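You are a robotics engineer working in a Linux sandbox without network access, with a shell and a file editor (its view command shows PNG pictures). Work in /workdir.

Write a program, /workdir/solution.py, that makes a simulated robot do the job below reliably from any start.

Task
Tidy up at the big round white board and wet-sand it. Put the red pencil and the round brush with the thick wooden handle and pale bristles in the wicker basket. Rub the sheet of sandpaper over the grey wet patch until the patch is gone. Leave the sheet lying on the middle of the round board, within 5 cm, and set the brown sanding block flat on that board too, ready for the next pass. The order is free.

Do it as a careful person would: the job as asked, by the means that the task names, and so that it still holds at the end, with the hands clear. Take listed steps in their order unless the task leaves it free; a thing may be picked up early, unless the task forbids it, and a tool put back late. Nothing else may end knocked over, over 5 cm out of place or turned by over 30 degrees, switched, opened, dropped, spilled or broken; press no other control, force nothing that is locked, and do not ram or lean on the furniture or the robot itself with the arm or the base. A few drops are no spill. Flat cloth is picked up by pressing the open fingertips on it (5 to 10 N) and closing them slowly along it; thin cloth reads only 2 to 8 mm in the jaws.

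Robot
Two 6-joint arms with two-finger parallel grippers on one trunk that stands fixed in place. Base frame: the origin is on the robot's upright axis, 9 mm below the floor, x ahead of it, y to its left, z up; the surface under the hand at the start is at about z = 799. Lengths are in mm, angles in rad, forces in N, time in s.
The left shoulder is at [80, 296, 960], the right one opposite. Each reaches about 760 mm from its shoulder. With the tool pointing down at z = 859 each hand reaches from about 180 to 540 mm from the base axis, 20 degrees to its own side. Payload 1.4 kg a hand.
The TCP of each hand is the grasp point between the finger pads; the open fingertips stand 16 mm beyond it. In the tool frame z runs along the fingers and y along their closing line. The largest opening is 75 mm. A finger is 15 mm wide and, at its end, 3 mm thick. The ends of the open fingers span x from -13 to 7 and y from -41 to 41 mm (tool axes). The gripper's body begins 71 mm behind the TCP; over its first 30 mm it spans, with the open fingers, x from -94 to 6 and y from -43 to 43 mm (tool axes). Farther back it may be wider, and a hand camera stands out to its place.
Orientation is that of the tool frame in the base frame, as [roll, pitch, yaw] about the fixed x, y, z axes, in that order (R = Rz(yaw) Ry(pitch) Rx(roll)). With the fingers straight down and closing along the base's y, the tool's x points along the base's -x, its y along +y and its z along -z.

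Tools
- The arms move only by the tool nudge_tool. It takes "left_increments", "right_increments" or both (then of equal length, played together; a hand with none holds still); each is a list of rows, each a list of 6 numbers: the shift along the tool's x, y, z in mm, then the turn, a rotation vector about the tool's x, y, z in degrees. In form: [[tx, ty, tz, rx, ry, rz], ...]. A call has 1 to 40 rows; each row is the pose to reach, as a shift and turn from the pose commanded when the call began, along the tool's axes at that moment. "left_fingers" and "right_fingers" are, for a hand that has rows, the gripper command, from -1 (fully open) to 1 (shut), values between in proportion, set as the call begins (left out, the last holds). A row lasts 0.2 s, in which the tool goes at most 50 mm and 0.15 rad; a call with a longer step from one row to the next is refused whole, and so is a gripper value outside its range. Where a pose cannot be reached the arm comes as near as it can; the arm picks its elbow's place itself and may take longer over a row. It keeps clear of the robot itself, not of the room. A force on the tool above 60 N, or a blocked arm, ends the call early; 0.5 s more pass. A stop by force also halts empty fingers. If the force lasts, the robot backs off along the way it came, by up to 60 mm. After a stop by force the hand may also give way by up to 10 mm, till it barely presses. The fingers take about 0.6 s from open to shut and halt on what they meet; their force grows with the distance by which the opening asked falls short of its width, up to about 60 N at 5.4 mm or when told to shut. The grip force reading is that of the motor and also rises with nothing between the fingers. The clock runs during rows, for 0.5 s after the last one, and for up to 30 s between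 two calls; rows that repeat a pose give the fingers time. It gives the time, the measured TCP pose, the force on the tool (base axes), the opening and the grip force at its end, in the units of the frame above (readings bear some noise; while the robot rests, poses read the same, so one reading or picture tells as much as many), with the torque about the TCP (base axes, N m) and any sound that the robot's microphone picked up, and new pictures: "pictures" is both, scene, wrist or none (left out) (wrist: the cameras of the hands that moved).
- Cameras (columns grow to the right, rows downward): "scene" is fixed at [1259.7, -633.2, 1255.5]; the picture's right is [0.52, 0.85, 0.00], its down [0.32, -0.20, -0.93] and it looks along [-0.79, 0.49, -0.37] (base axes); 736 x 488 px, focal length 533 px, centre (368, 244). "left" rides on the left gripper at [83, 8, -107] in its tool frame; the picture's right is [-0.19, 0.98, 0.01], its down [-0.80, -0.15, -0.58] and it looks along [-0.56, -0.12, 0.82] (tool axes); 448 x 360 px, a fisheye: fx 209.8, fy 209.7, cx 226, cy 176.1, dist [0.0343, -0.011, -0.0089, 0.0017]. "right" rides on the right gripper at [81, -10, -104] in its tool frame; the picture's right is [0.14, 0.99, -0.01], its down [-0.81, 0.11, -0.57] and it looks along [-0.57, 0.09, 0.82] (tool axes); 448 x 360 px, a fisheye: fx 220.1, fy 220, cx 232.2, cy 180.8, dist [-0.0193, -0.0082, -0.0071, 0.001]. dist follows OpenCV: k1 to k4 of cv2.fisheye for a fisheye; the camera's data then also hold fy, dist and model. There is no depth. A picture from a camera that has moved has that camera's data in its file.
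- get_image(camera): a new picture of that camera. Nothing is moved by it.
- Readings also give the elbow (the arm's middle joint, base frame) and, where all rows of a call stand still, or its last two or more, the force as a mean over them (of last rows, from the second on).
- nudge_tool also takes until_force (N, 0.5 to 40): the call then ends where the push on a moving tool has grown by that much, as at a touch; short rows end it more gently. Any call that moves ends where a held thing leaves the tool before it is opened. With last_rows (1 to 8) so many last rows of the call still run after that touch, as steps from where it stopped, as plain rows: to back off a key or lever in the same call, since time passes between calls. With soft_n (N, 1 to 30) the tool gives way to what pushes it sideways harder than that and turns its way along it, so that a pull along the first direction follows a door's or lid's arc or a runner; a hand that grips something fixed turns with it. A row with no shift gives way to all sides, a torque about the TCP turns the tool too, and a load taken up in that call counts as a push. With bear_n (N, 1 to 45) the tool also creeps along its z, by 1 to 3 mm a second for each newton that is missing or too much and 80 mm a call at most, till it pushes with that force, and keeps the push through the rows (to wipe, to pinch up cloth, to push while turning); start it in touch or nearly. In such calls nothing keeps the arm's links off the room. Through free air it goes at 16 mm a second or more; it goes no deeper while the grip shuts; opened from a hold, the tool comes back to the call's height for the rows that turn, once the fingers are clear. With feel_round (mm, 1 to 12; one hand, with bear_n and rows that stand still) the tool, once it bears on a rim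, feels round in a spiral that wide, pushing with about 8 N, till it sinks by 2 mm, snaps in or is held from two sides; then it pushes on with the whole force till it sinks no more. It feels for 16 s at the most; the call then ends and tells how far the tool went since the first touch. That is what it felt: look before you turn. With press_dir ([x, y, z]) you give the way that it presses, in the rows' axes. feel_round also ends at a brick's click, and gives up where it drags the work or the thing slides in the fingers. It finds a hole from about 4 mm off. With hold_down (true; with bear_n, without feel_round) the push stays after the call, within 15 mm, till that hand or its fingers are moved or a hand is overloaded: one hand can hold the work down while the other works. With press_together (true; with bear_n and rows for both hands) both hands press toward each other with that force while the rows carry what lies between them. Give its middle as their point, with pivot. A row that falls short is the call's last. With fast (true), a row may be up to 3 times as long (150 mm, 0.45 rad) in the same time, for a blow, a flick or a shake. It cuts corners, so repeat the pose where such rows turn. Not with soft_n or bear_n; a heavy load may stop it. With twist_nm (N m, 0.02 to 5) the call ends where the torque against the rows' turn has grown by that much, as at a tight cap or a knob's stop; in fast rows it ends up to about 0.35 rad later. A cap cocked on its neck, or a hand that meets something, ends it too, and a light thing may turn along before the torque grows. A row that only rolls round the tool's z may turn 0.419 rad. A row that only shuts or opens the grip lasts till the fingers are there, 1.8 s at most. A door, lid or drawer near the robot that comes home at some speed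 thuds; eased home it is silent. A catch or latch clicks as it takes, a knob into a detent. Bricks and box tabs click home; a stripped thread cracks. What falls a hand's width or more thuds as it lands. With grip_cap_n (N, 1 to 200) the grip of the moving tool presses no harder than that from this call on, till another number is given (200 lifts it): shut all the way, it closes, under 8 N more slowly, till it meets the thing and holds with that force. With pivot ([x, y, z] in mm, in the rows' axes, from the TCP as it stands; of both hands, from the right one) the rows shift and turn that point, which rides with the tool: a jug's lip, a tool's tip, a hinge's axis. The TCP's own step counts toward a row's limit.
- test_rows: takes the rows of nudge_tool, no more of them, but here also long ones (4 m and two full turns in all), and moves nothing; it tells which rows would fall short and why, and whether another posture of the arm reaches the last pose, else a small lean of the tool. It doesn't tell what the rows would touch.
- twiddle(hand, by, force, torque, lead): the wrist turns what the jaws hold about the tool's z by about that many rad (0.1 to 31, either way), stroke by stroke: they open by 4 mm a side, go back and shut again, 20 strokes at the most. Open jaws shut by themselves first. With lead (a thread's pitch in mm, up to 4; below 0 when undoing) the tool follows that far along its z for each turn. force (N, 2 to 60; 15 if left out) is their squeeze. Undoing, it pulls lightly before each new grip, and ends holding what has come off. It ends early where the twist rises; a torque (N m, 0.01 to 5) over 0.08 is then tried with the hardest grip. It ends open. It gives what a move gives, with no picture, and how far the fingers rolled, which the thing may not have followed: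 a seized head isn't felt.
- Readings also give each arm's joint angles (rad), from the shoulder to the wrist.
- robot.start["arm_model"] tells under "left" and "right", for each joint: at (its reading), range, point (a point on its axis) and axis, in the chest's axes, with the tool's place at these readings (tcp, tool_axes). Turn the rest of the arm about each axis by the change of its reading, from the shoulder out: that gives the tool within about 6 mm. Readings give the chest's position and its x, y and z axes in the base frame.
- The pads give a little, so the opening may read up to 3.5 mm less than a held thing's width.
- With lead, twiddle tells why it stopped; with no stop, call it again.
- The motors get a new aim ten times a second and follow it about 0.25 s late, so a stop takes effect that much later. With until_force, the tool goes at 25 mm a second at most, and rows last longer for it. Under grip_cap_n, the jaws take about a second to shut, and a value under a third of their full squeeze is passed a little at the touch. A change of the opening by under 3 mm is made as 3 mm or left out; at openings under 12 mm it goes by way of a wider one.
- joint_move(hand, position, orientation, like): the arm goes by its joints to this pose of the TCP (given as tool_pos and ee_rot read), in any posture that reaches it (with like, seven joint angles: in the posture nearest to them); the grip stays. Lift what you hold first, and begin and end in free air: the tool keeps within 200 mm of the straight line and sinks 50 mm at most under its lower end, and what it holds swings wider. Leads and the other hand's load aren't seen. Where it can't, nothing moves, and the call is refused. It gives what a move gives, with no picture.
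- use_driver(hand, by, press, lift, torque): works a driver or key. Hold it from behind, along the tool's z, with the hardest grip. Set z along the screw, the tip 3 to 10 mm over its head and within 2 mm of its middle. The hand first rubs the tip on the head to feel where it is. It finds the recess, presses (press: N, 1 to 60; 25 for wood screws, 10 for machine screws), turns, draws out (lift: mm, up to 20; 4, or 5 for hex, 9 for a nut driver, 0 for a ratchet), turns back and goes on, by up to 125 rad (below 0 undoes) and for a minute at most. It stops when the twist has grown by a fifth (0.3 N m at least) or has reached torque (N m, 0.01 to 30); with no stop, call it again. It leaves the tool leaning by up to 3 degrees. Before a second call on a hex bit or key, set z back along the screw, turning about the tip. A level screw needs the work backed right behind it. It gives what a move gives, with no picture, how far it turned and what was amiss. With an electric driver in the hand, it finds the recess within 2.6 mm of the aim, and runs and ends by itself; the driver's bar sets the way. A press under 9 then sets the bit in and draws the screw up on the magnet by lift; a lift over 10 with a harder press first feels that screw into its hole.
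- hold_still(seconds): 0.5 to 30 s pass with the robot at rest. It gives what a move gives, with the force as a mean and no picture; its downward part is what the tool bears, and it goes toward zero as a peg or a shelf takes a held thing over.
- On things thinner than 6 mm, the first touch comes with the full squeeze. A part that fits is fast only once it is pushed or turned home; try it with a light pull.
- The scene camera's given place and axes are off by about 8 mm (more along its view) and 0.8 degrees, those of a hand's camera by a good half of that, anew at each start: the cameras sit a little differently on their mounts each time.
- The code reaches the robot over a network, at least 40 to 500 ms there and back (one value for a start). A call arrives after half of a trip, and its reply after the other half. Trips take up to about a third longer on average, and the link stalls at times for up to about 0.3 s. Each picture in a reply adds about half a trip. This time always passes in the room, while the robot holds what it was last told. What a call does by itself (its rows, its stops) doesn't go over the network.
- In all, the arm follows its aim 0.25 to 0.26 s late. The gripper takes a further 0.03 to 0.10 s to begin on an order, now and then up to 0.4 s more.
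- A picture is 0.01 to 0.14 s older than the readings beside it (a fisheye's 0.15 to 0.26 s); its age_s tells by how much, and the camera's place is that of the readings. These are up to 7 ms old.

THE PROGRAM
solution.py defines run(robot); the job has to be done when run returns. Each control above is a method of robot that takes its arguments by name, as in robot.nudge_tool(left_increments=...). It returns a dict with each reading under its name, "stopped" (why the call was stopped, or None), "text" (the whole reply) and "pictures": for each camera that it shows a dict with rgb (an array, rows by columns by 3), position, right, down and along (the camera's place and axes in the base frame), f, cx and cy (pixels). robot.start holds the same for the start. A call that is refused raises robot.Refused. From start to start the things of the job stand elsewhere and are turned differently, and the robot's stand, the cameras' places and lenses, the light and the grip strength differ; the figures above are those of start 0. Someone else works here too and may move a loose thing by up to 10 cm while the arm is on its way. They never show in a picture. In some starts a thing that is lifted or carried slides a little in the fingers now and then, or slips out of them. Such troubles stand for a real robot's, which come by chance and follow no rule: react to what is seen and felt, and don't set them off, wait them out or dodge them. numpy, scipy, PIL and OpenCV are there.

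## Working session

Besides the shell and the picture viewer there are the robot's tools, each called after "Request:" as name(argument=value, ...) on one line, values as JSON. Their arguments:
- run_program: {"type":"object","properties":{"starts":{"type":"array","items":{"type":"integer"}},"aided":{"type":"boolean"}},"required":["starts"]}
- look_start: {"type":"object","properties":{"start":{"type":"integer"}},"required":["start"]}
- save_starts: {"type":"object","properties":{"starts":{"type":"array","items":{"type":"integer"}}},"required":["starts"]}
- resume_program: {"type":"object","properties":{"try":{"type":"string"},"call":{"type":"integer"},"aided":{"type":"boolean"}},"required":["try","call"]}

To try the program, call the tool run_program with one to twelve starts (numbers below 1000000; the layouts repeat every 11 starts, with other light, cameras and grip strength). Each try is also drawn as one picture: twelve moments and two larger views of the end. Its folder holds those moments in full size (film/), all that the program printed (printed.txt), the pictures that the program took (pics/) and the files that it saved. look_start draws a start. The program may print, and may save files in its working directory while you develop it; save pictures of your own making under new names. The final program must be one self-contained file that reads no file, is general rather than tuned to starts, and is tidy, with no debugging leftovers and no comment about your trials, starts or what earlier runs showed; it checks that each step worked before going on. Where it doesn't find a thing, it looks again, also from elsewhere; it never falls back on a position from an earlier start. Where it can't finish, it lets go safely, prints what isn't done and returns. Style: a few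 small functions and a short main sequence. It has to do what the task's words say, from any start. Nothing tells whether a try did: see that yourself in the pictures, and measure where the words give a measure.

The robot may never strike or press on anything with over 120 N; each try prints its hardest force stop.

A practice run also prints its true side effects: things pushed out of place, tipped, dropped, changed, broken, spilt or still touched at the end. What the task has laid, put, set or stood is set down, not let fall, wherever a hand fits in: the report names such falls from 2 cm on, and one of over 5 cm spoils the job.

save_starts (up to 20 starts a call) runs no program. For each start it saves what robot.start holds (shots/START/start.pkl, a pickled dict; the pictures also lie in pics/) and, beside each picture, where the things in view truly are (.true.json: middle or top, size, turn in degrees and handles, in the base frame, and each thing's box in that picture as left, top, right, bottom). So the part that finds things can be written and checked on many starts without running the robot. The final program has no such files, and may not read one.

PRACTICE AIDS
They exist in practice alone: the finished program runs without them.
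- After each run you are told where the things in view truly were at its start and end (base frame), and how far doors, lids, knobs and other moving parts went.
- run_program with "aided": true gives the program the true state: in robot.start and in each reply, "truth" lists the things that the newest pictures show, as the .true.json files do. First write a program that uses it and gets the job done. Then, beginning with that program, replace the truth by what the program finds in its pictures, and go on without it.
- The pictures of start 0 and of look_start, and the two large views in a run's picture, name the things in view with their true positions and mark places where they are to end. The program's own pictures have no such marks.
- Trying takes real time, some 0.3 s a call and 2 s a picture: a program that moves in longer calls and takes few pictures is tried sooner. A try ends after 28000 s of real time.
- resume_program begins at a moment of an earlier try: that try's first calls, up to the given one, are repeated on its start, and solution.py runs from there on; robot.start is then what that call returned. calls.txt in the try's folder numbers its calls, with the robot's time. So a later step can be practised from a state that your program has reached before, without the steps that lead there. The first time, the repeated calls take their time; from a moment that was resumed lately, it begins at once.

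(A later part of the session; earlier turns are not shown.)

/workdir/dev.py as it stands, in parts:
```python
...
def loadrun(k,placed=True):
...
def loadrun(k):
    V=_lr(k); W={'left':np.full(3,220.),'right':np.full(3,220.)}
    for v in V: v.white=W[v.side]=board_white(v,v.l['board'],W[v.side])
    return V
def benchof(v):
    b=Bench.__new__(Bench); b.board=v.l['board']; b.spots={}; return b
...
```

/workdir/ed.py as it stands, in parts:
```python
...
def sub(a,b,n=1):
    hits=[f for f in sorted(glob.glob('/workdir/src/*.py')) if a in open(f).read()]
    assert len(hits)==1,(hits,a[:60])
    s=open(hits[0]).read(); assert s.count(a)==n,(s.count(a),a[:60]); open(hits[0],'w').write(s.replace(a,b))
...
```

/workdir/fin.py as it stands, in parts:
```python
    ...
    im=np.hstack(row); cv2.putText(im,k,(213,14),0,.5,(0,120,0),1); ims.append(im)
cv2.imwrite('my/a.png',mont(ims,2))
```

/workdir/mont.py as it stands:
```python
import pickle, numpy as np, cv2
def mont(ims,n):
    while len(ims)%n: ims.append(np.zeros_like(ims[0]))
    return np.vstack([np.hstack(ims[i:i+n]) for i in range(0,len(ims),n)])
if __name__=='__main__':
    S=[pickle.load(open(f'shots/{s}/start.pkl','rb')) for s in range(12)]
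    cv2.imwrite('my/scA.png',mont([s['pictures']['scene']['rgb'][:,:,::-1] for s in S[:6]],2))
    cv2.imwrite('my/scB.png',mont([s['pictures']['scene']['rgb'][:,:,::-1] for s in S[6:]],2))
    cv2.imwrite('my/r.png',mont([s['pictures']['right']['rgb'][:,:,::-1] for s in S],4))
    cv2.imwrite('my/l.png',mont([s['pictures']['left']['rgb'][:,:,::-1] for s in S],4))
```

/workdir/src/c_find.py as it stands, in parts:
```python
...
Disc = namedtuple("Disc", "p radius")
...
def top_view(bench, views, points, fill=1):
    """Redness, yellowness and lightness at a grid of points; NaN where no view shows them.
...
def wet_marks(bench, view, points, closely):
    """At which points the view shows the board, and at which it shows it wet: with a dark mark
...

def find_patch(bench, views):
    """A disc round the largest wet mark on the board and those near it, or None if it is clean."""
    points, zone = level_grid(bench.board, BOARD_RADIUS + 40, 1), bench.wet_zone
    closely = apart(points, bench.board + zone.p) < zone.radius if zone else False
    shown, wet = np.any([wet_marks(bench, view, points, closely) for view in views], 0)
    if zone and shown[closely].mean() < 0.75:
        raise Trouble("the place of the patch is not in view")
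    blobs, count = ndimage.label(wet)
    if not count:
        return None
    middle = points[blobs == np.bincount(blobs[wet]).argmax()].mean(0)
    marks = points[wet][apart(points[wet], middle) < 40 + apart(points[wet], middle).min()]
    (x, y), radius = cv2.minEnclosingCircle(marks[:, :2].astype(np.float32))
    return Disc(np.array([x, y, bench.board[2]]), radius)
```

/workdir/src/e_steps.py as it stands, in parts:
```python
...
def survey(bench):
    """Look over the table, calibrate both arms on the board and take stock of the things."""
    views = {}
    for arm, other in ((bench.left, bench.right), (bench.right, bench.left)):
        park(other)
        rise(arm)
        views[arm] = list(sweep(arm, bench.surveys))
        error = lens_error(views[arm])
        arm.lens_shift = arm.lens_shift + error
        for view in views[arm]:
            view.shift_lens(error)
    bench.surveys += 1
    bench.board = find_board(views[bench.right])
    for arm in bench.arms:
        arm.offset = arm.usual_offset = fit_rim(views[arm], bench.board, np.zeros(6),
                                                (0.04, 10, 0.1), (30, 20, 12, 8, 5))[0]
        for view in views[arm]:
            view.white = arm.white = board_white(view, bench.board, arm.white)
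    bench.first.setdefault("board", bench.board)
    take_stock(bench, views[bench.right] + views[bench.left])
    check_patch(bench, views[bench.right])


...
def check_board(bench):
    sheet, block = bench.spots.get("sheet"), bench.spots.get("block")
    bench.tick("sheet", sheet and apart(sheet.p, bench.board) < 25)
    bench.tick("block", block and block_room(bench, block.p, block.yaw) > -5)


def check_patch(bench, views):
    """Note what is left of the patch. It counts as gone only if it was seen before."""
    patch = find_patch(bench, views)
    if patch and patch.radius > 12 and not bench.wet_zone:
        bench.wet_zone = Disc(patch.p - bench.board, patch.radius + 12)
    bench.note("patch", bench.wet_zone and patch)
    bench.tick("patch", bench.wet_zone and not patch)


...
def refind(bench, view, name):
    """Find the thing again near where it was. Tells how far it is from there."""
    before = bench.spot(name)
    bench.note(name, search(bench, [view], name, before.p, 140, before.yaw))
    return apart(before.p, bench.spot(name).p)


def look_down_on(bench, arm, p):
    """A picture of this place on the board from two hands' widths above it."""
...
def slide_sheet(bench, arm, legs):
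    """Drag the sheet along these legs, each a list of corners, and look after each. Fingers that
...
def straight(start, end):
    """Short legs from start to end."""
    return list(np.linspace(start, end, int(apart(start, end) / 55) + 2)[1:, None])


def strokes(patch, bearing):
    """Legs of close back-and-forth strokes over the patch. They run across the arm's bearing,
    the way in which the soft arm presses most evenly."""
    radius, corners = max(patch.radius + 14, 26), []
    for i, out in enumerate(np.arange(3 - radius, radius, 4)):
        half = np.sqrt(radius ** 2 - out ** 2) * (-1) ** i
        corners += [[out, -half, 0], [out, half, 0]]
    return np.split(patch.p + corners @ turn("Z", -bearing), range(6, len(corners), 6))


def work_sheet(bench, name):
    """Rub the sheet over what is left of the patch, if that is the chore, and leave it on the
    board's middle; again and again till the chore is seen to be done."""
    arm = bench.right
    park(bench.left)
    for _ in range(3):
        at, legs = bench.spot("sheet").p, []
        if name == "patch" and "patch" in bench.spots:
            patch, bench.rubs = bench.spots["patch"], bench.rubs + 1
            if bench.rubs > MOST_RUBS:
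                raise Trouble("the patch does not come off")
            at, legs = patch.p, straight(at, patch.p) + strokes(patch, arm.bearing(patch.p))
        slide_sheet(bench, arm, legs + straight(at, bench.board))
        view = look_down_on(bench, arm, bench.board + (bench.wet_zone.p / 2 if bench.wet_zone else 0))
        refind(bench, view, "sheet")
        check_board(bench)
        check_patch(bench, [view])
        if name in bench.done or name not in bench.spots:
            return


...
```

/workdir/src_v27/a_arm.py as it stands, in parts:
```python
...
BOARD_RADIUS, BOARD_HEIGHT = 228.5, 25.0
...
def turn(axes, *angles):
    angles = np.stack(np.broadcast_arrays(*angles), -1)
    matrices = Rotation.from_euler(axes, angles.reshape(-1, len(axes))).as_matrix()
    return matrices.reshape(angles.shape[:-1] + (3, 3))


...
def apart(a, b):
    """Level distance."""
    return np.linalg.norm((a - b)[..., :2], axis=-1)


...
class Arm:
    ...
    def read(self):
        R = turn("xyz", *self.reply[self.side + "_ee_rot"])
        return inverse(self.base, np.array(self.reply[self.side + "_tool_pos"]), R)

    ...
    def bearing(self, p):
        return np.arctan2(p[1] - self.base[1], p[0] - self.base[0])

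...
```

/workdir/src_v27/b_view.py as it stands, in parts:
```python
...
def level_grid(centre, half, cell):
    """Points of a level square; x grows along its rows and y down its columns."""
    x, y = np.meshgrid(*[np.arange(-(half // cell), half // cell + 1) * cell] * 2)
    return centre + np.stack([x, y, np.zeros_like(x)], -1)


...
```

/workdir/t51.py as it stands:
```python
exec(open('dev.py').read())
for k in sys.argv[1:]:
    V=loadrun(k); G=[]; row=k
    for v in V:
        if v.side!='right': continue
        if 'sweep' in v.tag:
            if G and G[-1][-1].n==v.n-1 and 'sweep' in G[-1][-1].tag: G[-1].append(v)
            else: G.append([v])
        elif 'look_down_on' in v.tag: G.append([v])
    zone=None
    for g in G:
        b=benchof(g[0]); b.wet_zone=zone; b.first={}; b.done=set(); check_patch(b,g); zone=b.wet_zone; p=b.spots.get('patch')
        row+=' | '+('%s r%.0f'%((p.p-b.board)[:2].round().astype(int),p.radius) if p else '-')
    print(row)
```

```bash
cd /workdir && cat > t60.py <<'EOF'
exec(open('dev.py').read())
k=sys.argv[1]; V=loadrun(k)
P=[v.l['spots']['patch'][0]-v.l['board'] for v in V if 'patch' in v.l['spots']][0]
print(P)
ims=[]
for v in V:
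    if v.side!='right': continue
    b=benchof(v)
    c=np.nan_to_num(top_view(b,[v],level_grid(b.board+P,100,1.0)),nan=-9); g=c[...,2]; r=g+c[...,0]
    if (g>-8).mean()<0.5: continue
    im=(np.exp(np.dstack([(r+g)/2-c[...,1],g,r]))*230).clip(0,255).astype('uint8').transpose(1,0,2)[::-1,::-1].copy()
    cv2.circle(im,(100,100),40,(0,200,0),1)
    cv2.putText(im,f'{v.n} {v.tag[-22:-5]}',(3,14),0,.45,(0,120,0),1); ims.append(im)
cv2.imwrite('my/a.png',mont(ims,7))
EOF
python3 t60.py 30_160; sed -n 100,195p runs/030_start160/out.txt | cut -c1-200 | grep -v fit_rim
```

```text
[-74.1 107.    0. ]
# search basket v13 reach 140 fit 0.64 [388.  184.8 832.8] -2 from centre [5.9 0.9]
  r do_chores/carry/deliver/set_down t116 [382.1 137.8 866.7] e [-0.4 -2.2 -0.8] F [-5.1, -8.5, -1.7] w 30.0 
  r do_chores/carry/deliver/set_down/sink t117 [381.8 140.4 866.2] e [-0.9 -0.4  3.8] F [-0.2, -1.6, 1.9] w 30.0 
  r do_chores/carry/deliver/set_down/sink t118 [381.2 138.6 854.9] e [-1.8 -2.  -2.6] F [1.3, 3.4, -0.1] w 30.0 
  r do_chores/carry/deliver/set_down/sink t119 [383.1 140.2 851.4] e [-0.4 -1.  -1.1] F [3.4, 5.3, 0.5] w 30.0 
  r do_chores/carry/deliver/set_down/sink t120 [384.7 141.6 846.7] e [ 1.4  0.4 -0.6] F [5.9, 10.0, 1.4] w 30.0 
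  r do_chores/carry/deliver/set_down/sink t121 [384.5 143.1 845.3] e [2.1 2.6 3. ] F [5.3, 7.9, 2.7] w 30.0 
  r do_chores/carry/deliver/set_down/sink t122 [384.  143.7 844.6] e [2.4 4.4 7.3] F [5.9, 8.5, 3.7] w 30.0 
  r do_chores/carry/deliver/set_down/sink t123 [385.6 143.1 843.7] e [ 4.6  5.3 11.5] F [7.0, 10.0, 4.1] w 30.0 
  r do_chores/carry/deliver/set_down/sink t124 [386.4 145.2 842.4] e [ 5.4  7.5 15.2] F [4.9, 5.2, 4.0] w 30.0 
  r do_chores/carry/deliver/set_down/sink t125 [386.5 145.6 842. ] e [ 5.5  8.  19.7] F [5.8, 7.6, 7.2] w 30.0 
  r do_chores/carry/deliver/set_down/let_go t126 [386.3 146.2 842.8] e [1.9 3.  5.9] F [-0.7, 0.0, 0.2] w 30.0 
  r do_chores/carry/deliver/set_down/let_go/grip t128 [386.1 145.8 842.6] e [1.7 2.6 5.7] F [-1.0, -1.3, 0.4] w 46.0 
  r do_chores/carry/deliver/set_down/let_go t129 [384.  143.1 877.6] e [-0.5 -0.2  0.7] F [-7.0, -11.0, -2.8] w 46.0 
  r do_chores/carry/deliver/set_down/let_go/rise t131 [378.9 136.4 949.8] e [ 0.4  1.1 -7.2] F [5.5, 7.7, 1.2] w 46.0 
  r do_chores/carry/look/snap t132 [378.5 136.6 949.6] e [-0.   1.3 -7.4] F [3.4, 4.2, 0.5] w 46.0 
# search basket v14 reach 140 fit 0.66 [387.7 184.5 832.8] -6 from centre [-0.3 -0.3]
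# search brush v14 reach 70 fit 0.73 [387.3 209.5 820.8] 92 from centre [-0.4 25. ]
  r do_chores/work_sheet/slide_sheet/press_on_sheet/travel t138 [ 399.3 -354.6  940. ] e [-0.1 -0.1 -2.9] F [4.4, 0.2, 2.0] w 0.0 
  r do_chores/work_sheet/slide_sheet/press_on_sheet/look/snap t139 [ 399.3 -354.6  940. ] e [-0.1 -0.1 -2.9] F [3.4, -0.4, 0.5] w 0.0 
# search sheet v15 reach 140 fit 0.75 [ 400.  -355.1  812.8] 95 from centre [ 0.6 -0.6]
  r do_chores/work_sheet/slide_sheet/press_on_sheet/travel t141 [ 402.1 -354.4  866.9] e [2.1 0.7 4.1] F [-0.2, 1.3, 1.8] w 0.0 
  r do_chores/work_sheet/slide_sheet/press_on_sheet/look/snap t142 [ 402.1 -354.4  866.9] e [2.1 0.7 4.1] F [-0.7, 1.1, 1.3] w 0.0 
# search sheet v16 reach 140 fit 0.72 [ 399.7 -355.4  812.8] 94 from centre [-0.3 -0.3]
  r do_chores/work_sheet/slide_sheet/press_on_sheet/settle t143 [ 402.1 -354.5  848.2] e [2.4 0.9 3.4] F [0.1, 1.7, 2.4] w 0.0 
  r do_chores/work_sheet/slide_sheet/press_on_sheet/sink t144 [ 401.  -355.8  843. ] e [ 2.3 -0.1  3.2] F [0.4, 1.2, 1.8] w 0.0 
  r do_chores/work_sheet/slide_sheet/press_on_sheet/sink t145 [ 399.6 -355.4  837.6] e [1.4 0.1 2.7] F [1.2, -0.1, 1.4] w 0.0 
  r do_chores/work_sheet/slide_sheet/press_on_sheet/sink t146 [ 400.3 -354.9  835.3] e [2.1 0.6 5.5] F [3.5, -1.8, 4.9] w 0.0 
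  r do_chores/work_sheet/slide_sheet/press_on_sheet/sink t147 [ 400.2 -355.4  835. ] e [ 2.3  0.3 10.1] F [1.2, 0.1, 7.3] w 0.0 
  r do_chores/work_sheet/slide_sheet/press_on_sheet/sink t148 [ 400.5 -354.8  834.4] e [ 2.6  0.9 14.5] F [0.7, -0.6, 11.9] w 0.0 
  r do_chores/work_sheet/slide_sheet/drag t150 [ 409.5 -304.4  835. ] e [5.8 2.3 8.9] F [-4.3, 0.9, 3.6] w 0.0 
  r do_chores/work_sheet/slide_sheet/look/snap t151 [ 409.5 -304.3  835.1] e [5.8 2.4 9. ] F [-3.3, 0.7, 4.4] w 0.0 
# search sheet v17 reach 140 fit 0.63 [ 412.5 -304.4  812.8] 101 from centre [1.9 0.3]
  r do_chores/work_sheet/slide_sheet/drag t153 [ 426.3 -259.   835.2] e [8.9 1.6 8.9] F [-0.5, 0.3, 2.3] w 0.0 
  r do_chores/work_sheet/slide_sheet/look/snap t154 [ 426.2 -258.5  835.2] e [8.8 2.1 8.9] F [-2.4, 0.3, 1.8] w 0.0 
# search sheet v18 reach 140 fit 0.64 [ 429.2 -255.9  812.8] 108 from centre [2.8 2.5]
  r do_chores/work_sheet/slide_sheet/drag t156 [ 439.2 -211.7  835.4] e [7.8 0.2 9.6] F [-1.8, -1.0, 3.6] w 0.0 
  r do_chores/work_sheet/slide_sheet/look/snap t157 [ 439.2 -211.6  835.3] e [7.8 0.3 9.5] F [-3.8, -1.4, 4.1] w 0.0 
# search sheet v19 reach 140 fit 0.70 [ 441.5 -211.5  812.8] 116 from centre [2.2 0.3]
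  r do_chores/work_sheet/slide_sheet/drag t163 [ 407.  -195.4  836. ] e [12.2 -4.9  8.8] F [1.7, -2.3, 3.8] w 0.0 
  r do_chores/work_sheet/slide_sheet/look/snap t164 [ 407.  -195.3  836. ] e [12.2 -4.8  8.8] F [1.0, -3.2, 4.3] w 0.0 
# search sheet v20 reach 140 fit 0.61 [ 411.1 -195.4  812.8] 106 from centre [3.8 0. ]
  r do_chores/work_sheet/slide_sheet/drag t172 [ 430.6 -243.4  836.3] e [8.9 6.3 8.9] F [-1.8, 0.4, 3.2] w 0.0 
  r do_chores/work_sheet/slide_sheet/look/snap t172 [ 430.7 -243.5  836.2] e [9.  6.2 8.8] F [-1.9, 0.2, 3.6] w 0.0 
# search sheet v21 reach 140 fit 0.73 [ 422.7 -246.3  812.8] 100 from centre [-7.8 -3.1]
  r do_chores/work_sheet/slide_sheet/drag t180 [ 424.3 -178.7  835.9] e [ 9.2 -3.3  9.7] F [-3.5, -1.7, 2.7] w 0.0 
  r do_chores/work_sheet/slide_sheet/look/snap t181 [ 424.2 -178.6  835.9] e [ 9.1 -3.2  9.7] F [-2.6, -3.0, 3.7] w 0.0 
# search sheet v22 reach 140 fit 0.60 [ 417.9 -184.2  812.8] 100 from centre [-6.6 -5.3]
  r do_chores/work_sheet/slide_sheet/drag t189 [ 451.  -239.5  836.4] e [4.9 9.1 9.9] F [-0.8, 1.2, 4.9] w 0.0 
  r do_chores/work_sheet/slide_sheet/look/snap t190 [ 451.  -239.5  836.5] e [ 4.9  9.1 10. ] F [-0.5, 1.6, 3.7] w 0.0 
# search sheet v23 reach 140 fit 0.73 [ 441.9 -241.2  812.8] 91 from centre [-8.8 -2.2]
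  r do_chores/work_sheet/slide_sheet/drag t197 [ 446.9 -175.6  835.4] e [ 8.2 -3.  10.3] F [-3.2, -2.3, 2.8] w 0.0 
  r do_chores/work_sheet/slide_sheet/look/snap t198 [ 446.9 -175.6  835.4] e [ 8.2 -3.  10.3] F [-3.5, -1.2, 3.2] w 0.0 
# search sheet v24 reach 140 fit 0.67 [ 439.3 -181.1  812.8] 95 from centre [-7.8 -5. ]
  r do_chores/work_sheet/slide_sheet/drag t205 [ 471.1 -225.5  836. ] e [ 4.9  7.5 11. ] F [-5.5, 1.0, 3.7] w 0.0 
  r do_chores/work_sheet/slide_sheet/look/snap t206 [ 471.2 -225.6  836. ] e [ 5.   7.4 11. ] F [-4.7, 0.2, 2.9] w 0.0 
# search sheet v25 reach 140 fit 0.73 [ 461.8 -228.3  812.8] 91 from centre [-9.1 -3.1]
  r do_chores/work_sheet/slide_sheet/drag t212 [ 469.5 -190.5  835.7] e [ 2.3  2.6 11.5] F [-3.4, -1.2, 2.7] w 0.0 
  r do_chores/work_sheet/slide_sheet/look/snap t213 [ 469.4 -190.4  835.7] e [ 2.2  2.7 11.5] F [-3.4, -0.6, 3.1] w 0.0 
# search sheet v26 reach 140 fit 0.73 [ 460.3 -194.8  812.8] 95 from centre [-9.1 -4.1]
  r do_chores/work_sheet/slide_sheet/drag t215 [ 464.5 -236.7  835.7] e [ 9.8  9.7 10.6] F [5.1, 2.7, 4.6] w 0.0 
  r do_chores/work_sheet/slide_sheet/look/snap t216 [ 464.4 -236.8  835.6] e [ 9.7  9.6 10.5] F [3.4, 2.1, 5.0] w 0.0 
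# search sheet v27 reach 140 fit 0.73 [ 455.5 -240.5  812.8] 89 from centre [-9.1 -4.1]
  r do_chores/work_sheet/slide_sheet/drag t218 [ 484.9 -280.8  835.2] e [ 5.1  2.5 11.2] F [-5.0, 0.4, 2.9] w 0.0 
  r do_chores/work_sheet/slide_sheet/look/snap t219 [ 484.9 -280.8  835.3] e [ 5.1  2.5 11.3] F [-4.3, 0.4, 2.4] w 0.0 
# search sheet v28 reach 140 fit 0.72 [ 474.7 -283.1  812.8] 86 from centre [-10.   -2.2]
  r do_chores/work_sheet/slide_sheet/drag t221 [ 509.  -316.5  835.2] e [ 5.5  2.  12.7] F [0.6, 0.9, 4.3] w 0.0 
  r do_chores/work_sheet/slide_sheet/look/snap t222 [ 509.  -316.6  835.1] e [ 5.5  1.9 12.6] F [2.5, 0.0, 5.5] w 0.0 
# search sheet v29 reach 140 fit 0.72 [ 498.7 -317.9  812.8] 82 from centre [-10.3  -1.2]
  r do_chores/work_sheet/slide_sheet/rise t224 [ 500.5 -316.2  874.5] e [-3.   2.5 -8.4] F [-0.4, 0.4, -2.1] w 0.0 
  r do_chores/work_sheet/look_down_on/travel t227 [ 375.5 -274.9  962.2] e [ 1.5 -1.2 -0.6] F [2.5, -0.7, 0.7] w 0.0 
  r do_chores/work_sheet/look_down_on/look/snap t228 [ 375.5 -274.9  962.2] e [ 1.5 -1.2 -0.6] F [2.0, -0.6, 1.1] w 0.0 
# search sheet v30 reach 140 fit 0.70 [ 499.  -318.3  812.8] 79 from centre [ 0.3 -0.3]
# find_patch None
  r do_chores/carry/fetch/home_in/travel t233 [288.7 -50.  946.4] e [ 1.1 -0.8  5. ] F [1.3, -0.5, 1.2] w 74.9 
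  r do_chores/carry/fetch/home_in/look/snap t234 [288.7 -50.  946.4] e [ 1.1 -0.8  5. ] F [-0.4, -0.7, 0.6] w 74.9 
# search block v31 reach 140 fit 0.63 [301.3 -30.4 802.8] 21 from centre [0.6 0.9]
  r do_chores/carry/fetch/home_in t236 [301.5 -33.8 863.6] e [1.2 2.3 3.9] F [0.8, -0.7, 1.3] w 74.9 
```

View /workdir/my/a.png

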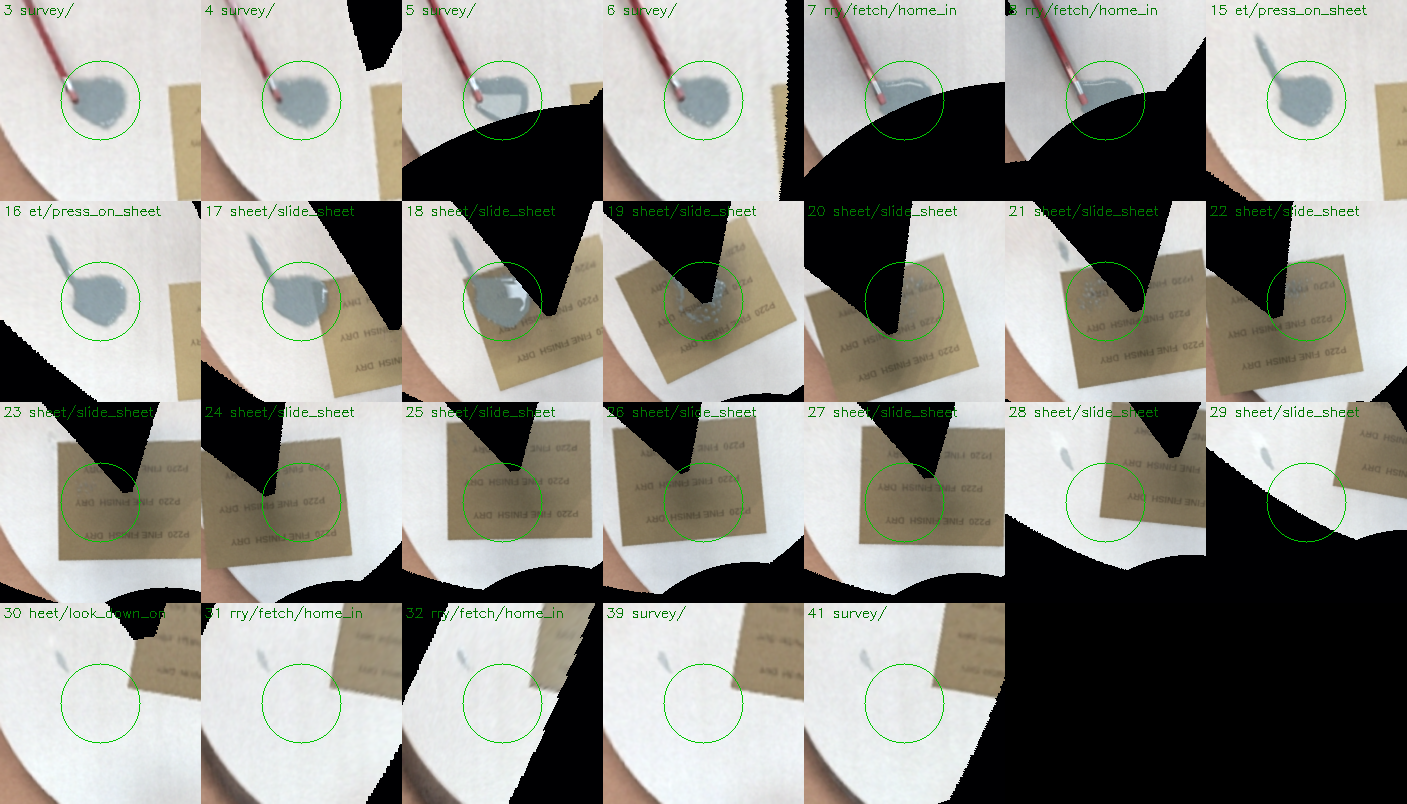

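```bash
cd /workdir && cat > t61.py <<'EOF'
exec(open('dev.py').read())
# marks found by a close check of the whole board, after rubbing
ims=[]
for d in sorted(sum([glob.glob('runs/%03d_start*'%int(a)) for a in sys.argv[1:]],[])):
    k=d[5:8]+'_'+d.split('start')[1]
    try: V=loadrun(k)
    except Exception as e: continue
    P=[v.l['spots']['patch'][0]-v.l['board'] for v in V if 'patch' in v.l['spots']]
    if not P: continue
    P=P[0]
    L=[v for v in V if 'look_down_on' in v.tag]
    if not L: continue
    row=k
    for name,vs in (('close',L[-1:]),('survey',V[-5:])):
        b=benchof(vs[0]); pts=level_grid(b.board,BOARD_RADIUS+40,1)
        closely=apart(pts,b.board+P)<110
        shown,wet=np.any([wet_marks(b,v,pts,closely) for v in vs],0)
        lab,n=ndimage.label(wet)
        row+=f' | {name} shown {shown[closely].mean():.2f}'
        blk=vs[0].l['spots'].get('block')
        for i in range(1,n+1):
            m=pts[lab==i].mean(0)
            row+=' (%d d%.0f rim%.0f blk%.0f)'%((lab==i).sum(),apart(m,b.board+P),BOARD_RADIUS-apart(m,b.board),apart(m,blk[0]) if blk else -1)
    print(row)
EOF
python3 t61.py 30 29 21 20; grep -n "def block_room" -A22 src/d_plan.py
```

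```text
020_101 | close shown 0.96 | survey shown 1.00
020_103 | close shown 0.92 | survey shown 1.00
020_104 | close shown 0.95 | survey shown 1.00
020_105 | close shown 0.94 | survey shown 1.00
020_107 | close shown 0.99 | survey shown 0.96 (223 d96 rim69 blk66)
020_108 | close shown 0.91 | survey shown 1.00
020_109 | close shown 0.98 | survey shown 1.00
020_110 | close shown 0.96 | survey shown 1.00
020_111 | close shown 0.66 (1987 d172 rim99 blk196) | survey shown 1.00 (1187 d169 rim92 blk-1)
020_112 | close shown 0.95 | survey shown 1.00
021_111 | close shown 0.95 | survey shown 1.00 (122 d101 rim78 blk59)
021_113 | close shown 0.95 | survey shown 0.96
021_114 | close shown 0.95 | survey shown 1.00
021_115 | close shown 0.96 | survey shown 1.00
021_116 | close shown 0.96 | survey shown 1.00
021_117 | close shown 0.97 | survey shown 1.00
021_118 | close shown 0.97 | survey shown 0.89 (194 d94 rim67 blk67)
021_119 | close shown 0.94 | survey shown 1.00
021_120 | close shown 0.94 | survey shown 1.00
021_121 | close shown 0.95 | survey shown 1.00
021_122 | close shown 0.98 (8 d26 rim75 blk174) | survey shown 1.00 (5 d56 rim117 blk199)
029_140 | close shown 0.99 | survey shown 0.88
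029_141 | close shown 0.96 | survey shown 1.00 (17 d77 rim132 blk243)
029_142 | close shown 0.96 | survey shown 1.00
029_143 | close shown 0.96 | survey shown 1.00
029_145 | close shown 0.96 | survey shown 1.00
029_146 | close shown 0.95 | survey shown 1.00
029_147 | close shown 0.97 | survey shown 1.00
029_148 | close shown 0.96 | survey shown 1.00 (720 d91 rim81 blk62)
029_149 | close shown 0.94 | survey shown 1.00
029_150 | close shown 0.95 | survey shown 1.00
030_151 | close shown 0.98 | survey shown 1.00 (240 d98 rim117 blk49) (363 d94 rim66 blk66)
030_152 | close shown 0.95 | survey shown 1.00
030_153 | close shown 0.99 | survey shown 1.00
030_154 | close shown 0.91 | survey shown 1.00
030_155 | close shown 0.96 | survey shown 1.00 (83 d105 rim71 blk60) (20 d87 rim124 blk212)
030_156 | close shown 0.95 | survey shown 1.00
030_157 | close shown 0.97 | survey shown 1.00
030_158 | close shown 0.95 | survey shown 1.00
030_159 | close shown 0.96 | survey shown 1.00
030_160 | close shown 0.96 (168 d57 rim79 blk228) | survey shown 1.00 (202 d58 rim79 blk292)
030_161 | close shown 0.95 | survey shown 1.00
95:def block_room(bench, goal, yaw):
96-    """How far the block, lying there, keeps from the board's rim, its middle and other things."""
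97-    outline = goal[..., None, :] + footprint("block")[:, :3] @ turn("Z", -yaw)
98-    from_middle = apart(outline, bench.board)
99-    room = np.minimum(BOARD_RADIUS - from_middle, from_middle - 85)
100-    for name, radius in (("sheet", 90), ("patch", 120), ("pencil", 90), ("brush", 90)):
101-        if name in bench.spots:
102-            room = np.minimum(room, apart(outline, bench.spots[name].p) - radius)
103-    if bench.wet_zone:
104-        room = np.minimum(room, apart(outline - bench.board, bench.wet_zone.p) - 40)
105-    return room.min(-1)
106-
107-
108-def best_holds(bench, arm, name, item, spot, like=None):
109-    """The handiest holds on the thing at this spot, best first; turned nearly as like, if given."""
110-    flip, pitch, roll, slide = choices([0, np.pi], np.radians(np.arange(-20, 41, 5)),
111-                                       np.radians(np.arange(-item.roll, item.roll + 1, 5)),
112-                                       item.holds)
113-    R = downward(spot.yaw + flip, pitch, roll)
114-    aside = heading(spot.yaw + flip - np.pi / 2) * np.tan(roll)[:, None]
115-    hold, way = spot.p + heading(spot.yaw) * slide[:, None], UP + aside
116-    tips = np.c_[(*choices([-10, 7], np.array([-0.5, 0.5]) * np.mean(item.jaws), [16]),)]
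117-    lowest = (R[:, 2] @ tips.T).min(1)
```

```bash
cd /workdir && cat ed.py && python3 - <<'EOF'
from ed import *
sub('''def find_patch(bench, views):
    """A disc round the largest wet mark on the board and those near it, or None if it is clean."""
    points, zone = level_grid(bench.board, BOARD_RADIUS + 40, 1), bench.wet_zone
    closely = apart(points, bench.board + zone.p) < zone.radius if zone else False
    shown, wet = np.any([wet_marks(bench, view, points, closely) for view in views], 0)
    if zone and shown[closely].mean() < 0.75:
''','''def find_patch(bench, views, margin):
    """A disc round the largest wet mark on the board and those near it, or None if it is clean.
    Specks count up to the margin from where the patch was, but not in the block's shade."""
    points, zone = level_grid(bench.board, BOARD_RADIUS + 40, 1), bench.wet_zone
    beyond = apart(points, bench.board + zone.p) - zone.radius if zone else np.inf
    lit = "block" not in bench.spots or apart(points, bench.spots["block"].p) > 100
    shown, wet = np.any([wet_marks(bench, view, points, lit & (beyond < margin))
                         for view in views], 0)
    if zone and shown[beyond < 12].mean() < 0.75:
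''')
sub('''def check_patch(bench, views):
    """Note what is left of the patch. It counts as gone only if it was seen before."""
    patch = find_patch(bench, views)
    if patch and patch.radius > 12 and not bench.wet_zone:
        bench.wet_zone = Disc(patch.p - bench.board, patch.radius + 12)
''','''def check_patch(bench, views, margin):
    """Note what is left of the patch. It counts as gone only if it was seen before."""
    patch = find_patch(bench, views, margin)
    if patch and patch.radius > 12 and not bench.wet_zone:
        bench.wet_zone = Disc(patch.p - bench.board, patch.radius)
''')
sub("    check_patch(bench, views[bench.right])","    check_patch(bench, views[bench.right], margin=12)")
sub('''def strokes(patch, bearing):
    """Legs of close back-and-forth strokes over the patch. They run across the arm's bearing,
    the way in which the soft arm presses most evenly."""
''','''def strokes(patch, board, bearing):
    """Legs of close back-and-forth strokes over the patch, short of the board's rim. They run
    across the arm's bearing, the way in which the soft arm presses most evenly."""
''')
sub('''    return np.split(patch.p + corners @ turn("Z", -bearing), range(6, len(corners), 6))
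''','''    corners = patch.p - board + corners @ turn("Z", -bearing)
    corners /= np.maximum(apart(corners, 0) / (BOARD_RADIUS - 30), 1)[:, None]
    return np.split(board + corners, range(6, len(corners), 6))
''')
sub('''            at, legs = patch.p, straight(at, patch.p) + strokes(patch, arm.bearing(patch.p))
        slide_sheet(bench, arm, legs + straight(at, bench.board))
        view = look_down_on(bench, arm, bench.board + (bench.wet_zone.p / 2 if bench.wet_zone else 0))
        refind(bench, view, "sheet")
        check_board(bench)
        check_patch(bench, [view])
''','''            legs = straight(at, patch.p) + strokes(patch, bench.board, arm.bearing(patch.p))
            at = patch.p
        slide_sheet(bench, arm, legs + straight(at, bench.board))
        toward_patch = bench.wet_zone.p / 2 if bench.wet_zone else 0
        view = look_down_on(bench, arm, bench.board + toward_patch)
        refind(bench, view, "sheet")
        check_board(bench)
        check_patch(bench, [view], margin=75)
''')
EOF
sed -i 's/check_patch(b,g);/b.spots={n:Spot(*s) for n,s in g[-1].l["spots"].items() if n=="block"}; check_patch(b,g,12 if len(g)>1 else 75);/' t51.py
python3 t51.py $(for s in 151 152 153 154 155 156 157 158 159 160 161; do echo 30_$s; done) $(for s in 140 141 142 143 144 145 146 147 148 149 150; do echo 29_$s; done) 21_122 21_111 21_118
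```

```text
import glob
def sub(a,b,n=1):
    hits=[f for f in sorted(glob.glob('/workdir/src/*.py')) if a in open(f).read()]
    assert len(hits)==1,(hits,a[:60])
    s=open(hits[0]).read(); assert s.count(a)==n,(s.count(a),a[:60]); open(hits[0],'w').write(s.replace(a,b))
def between(a,b,new):
    hits=[f for f in sorted(glob.glob('/workdir/src/[a-e]*.py')) if a in open(f).read()]
    assert len(hits)==1,(hits,a)
    s=open(hits[0]).read(); i=s.index(a); j=s.index(b,i+len(a)) if b else len(s); open(hits[0],'w').write(s[:i]+new+s[j:])
30_151 | [-62 116] r30 | - | -
30_152 | [-81 104] r31 | - | -
30_153 | [-59 114] r30 | - | -
30_154 | [-80 104] r30 | - | -
30_155 | [-58 115] r29 | - | - | -
30_156 | [-78 106] r30 | - | -
30_157 | [-69 111] r31 | [-73 112] r32 | - | -
30_158 | [-67 112] r30 | - | -
30_159 | [-63 114] r30 | - | -
30_160 | [-74 107] r28 | [-33 145] r12 | -
30_161 | [-75 109] r32 | - | - | -
29_140 | [-62 115] r30 | - | - | -
29_141 | [-82 105] r32 | - | -
29_142 | [-64 116] r29 | - | - | -
29_143 | [-81 104] r30 | - | -
29_144 | [-58 113] r26 | [-61 116] r30 | [-58 114] r30 | [-60 115] r31 | [-61 118] r31 | [-60 117] r31 | [-59 116] r30
29_145 | [-77 106] r30 | - | -
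29_146 | [-69 110] r30 | - | -
29_147 | [-67 112] r30 | [-69 112] r30 | - | -
29_148 | [-63 115] r30 | - | -
29_149 | [-74 107] r27 | - | -
29_150 | [-75 109] r31 | - | -
21_122 | [-58 115] r27 | - | - | - | [-63 140] r2 | -
21_111 | [-59 115] r28 | [-61 139] r5 | - | - | -
21_118 | [-62 115] r30 | [-72 139] r2 | - | -
```

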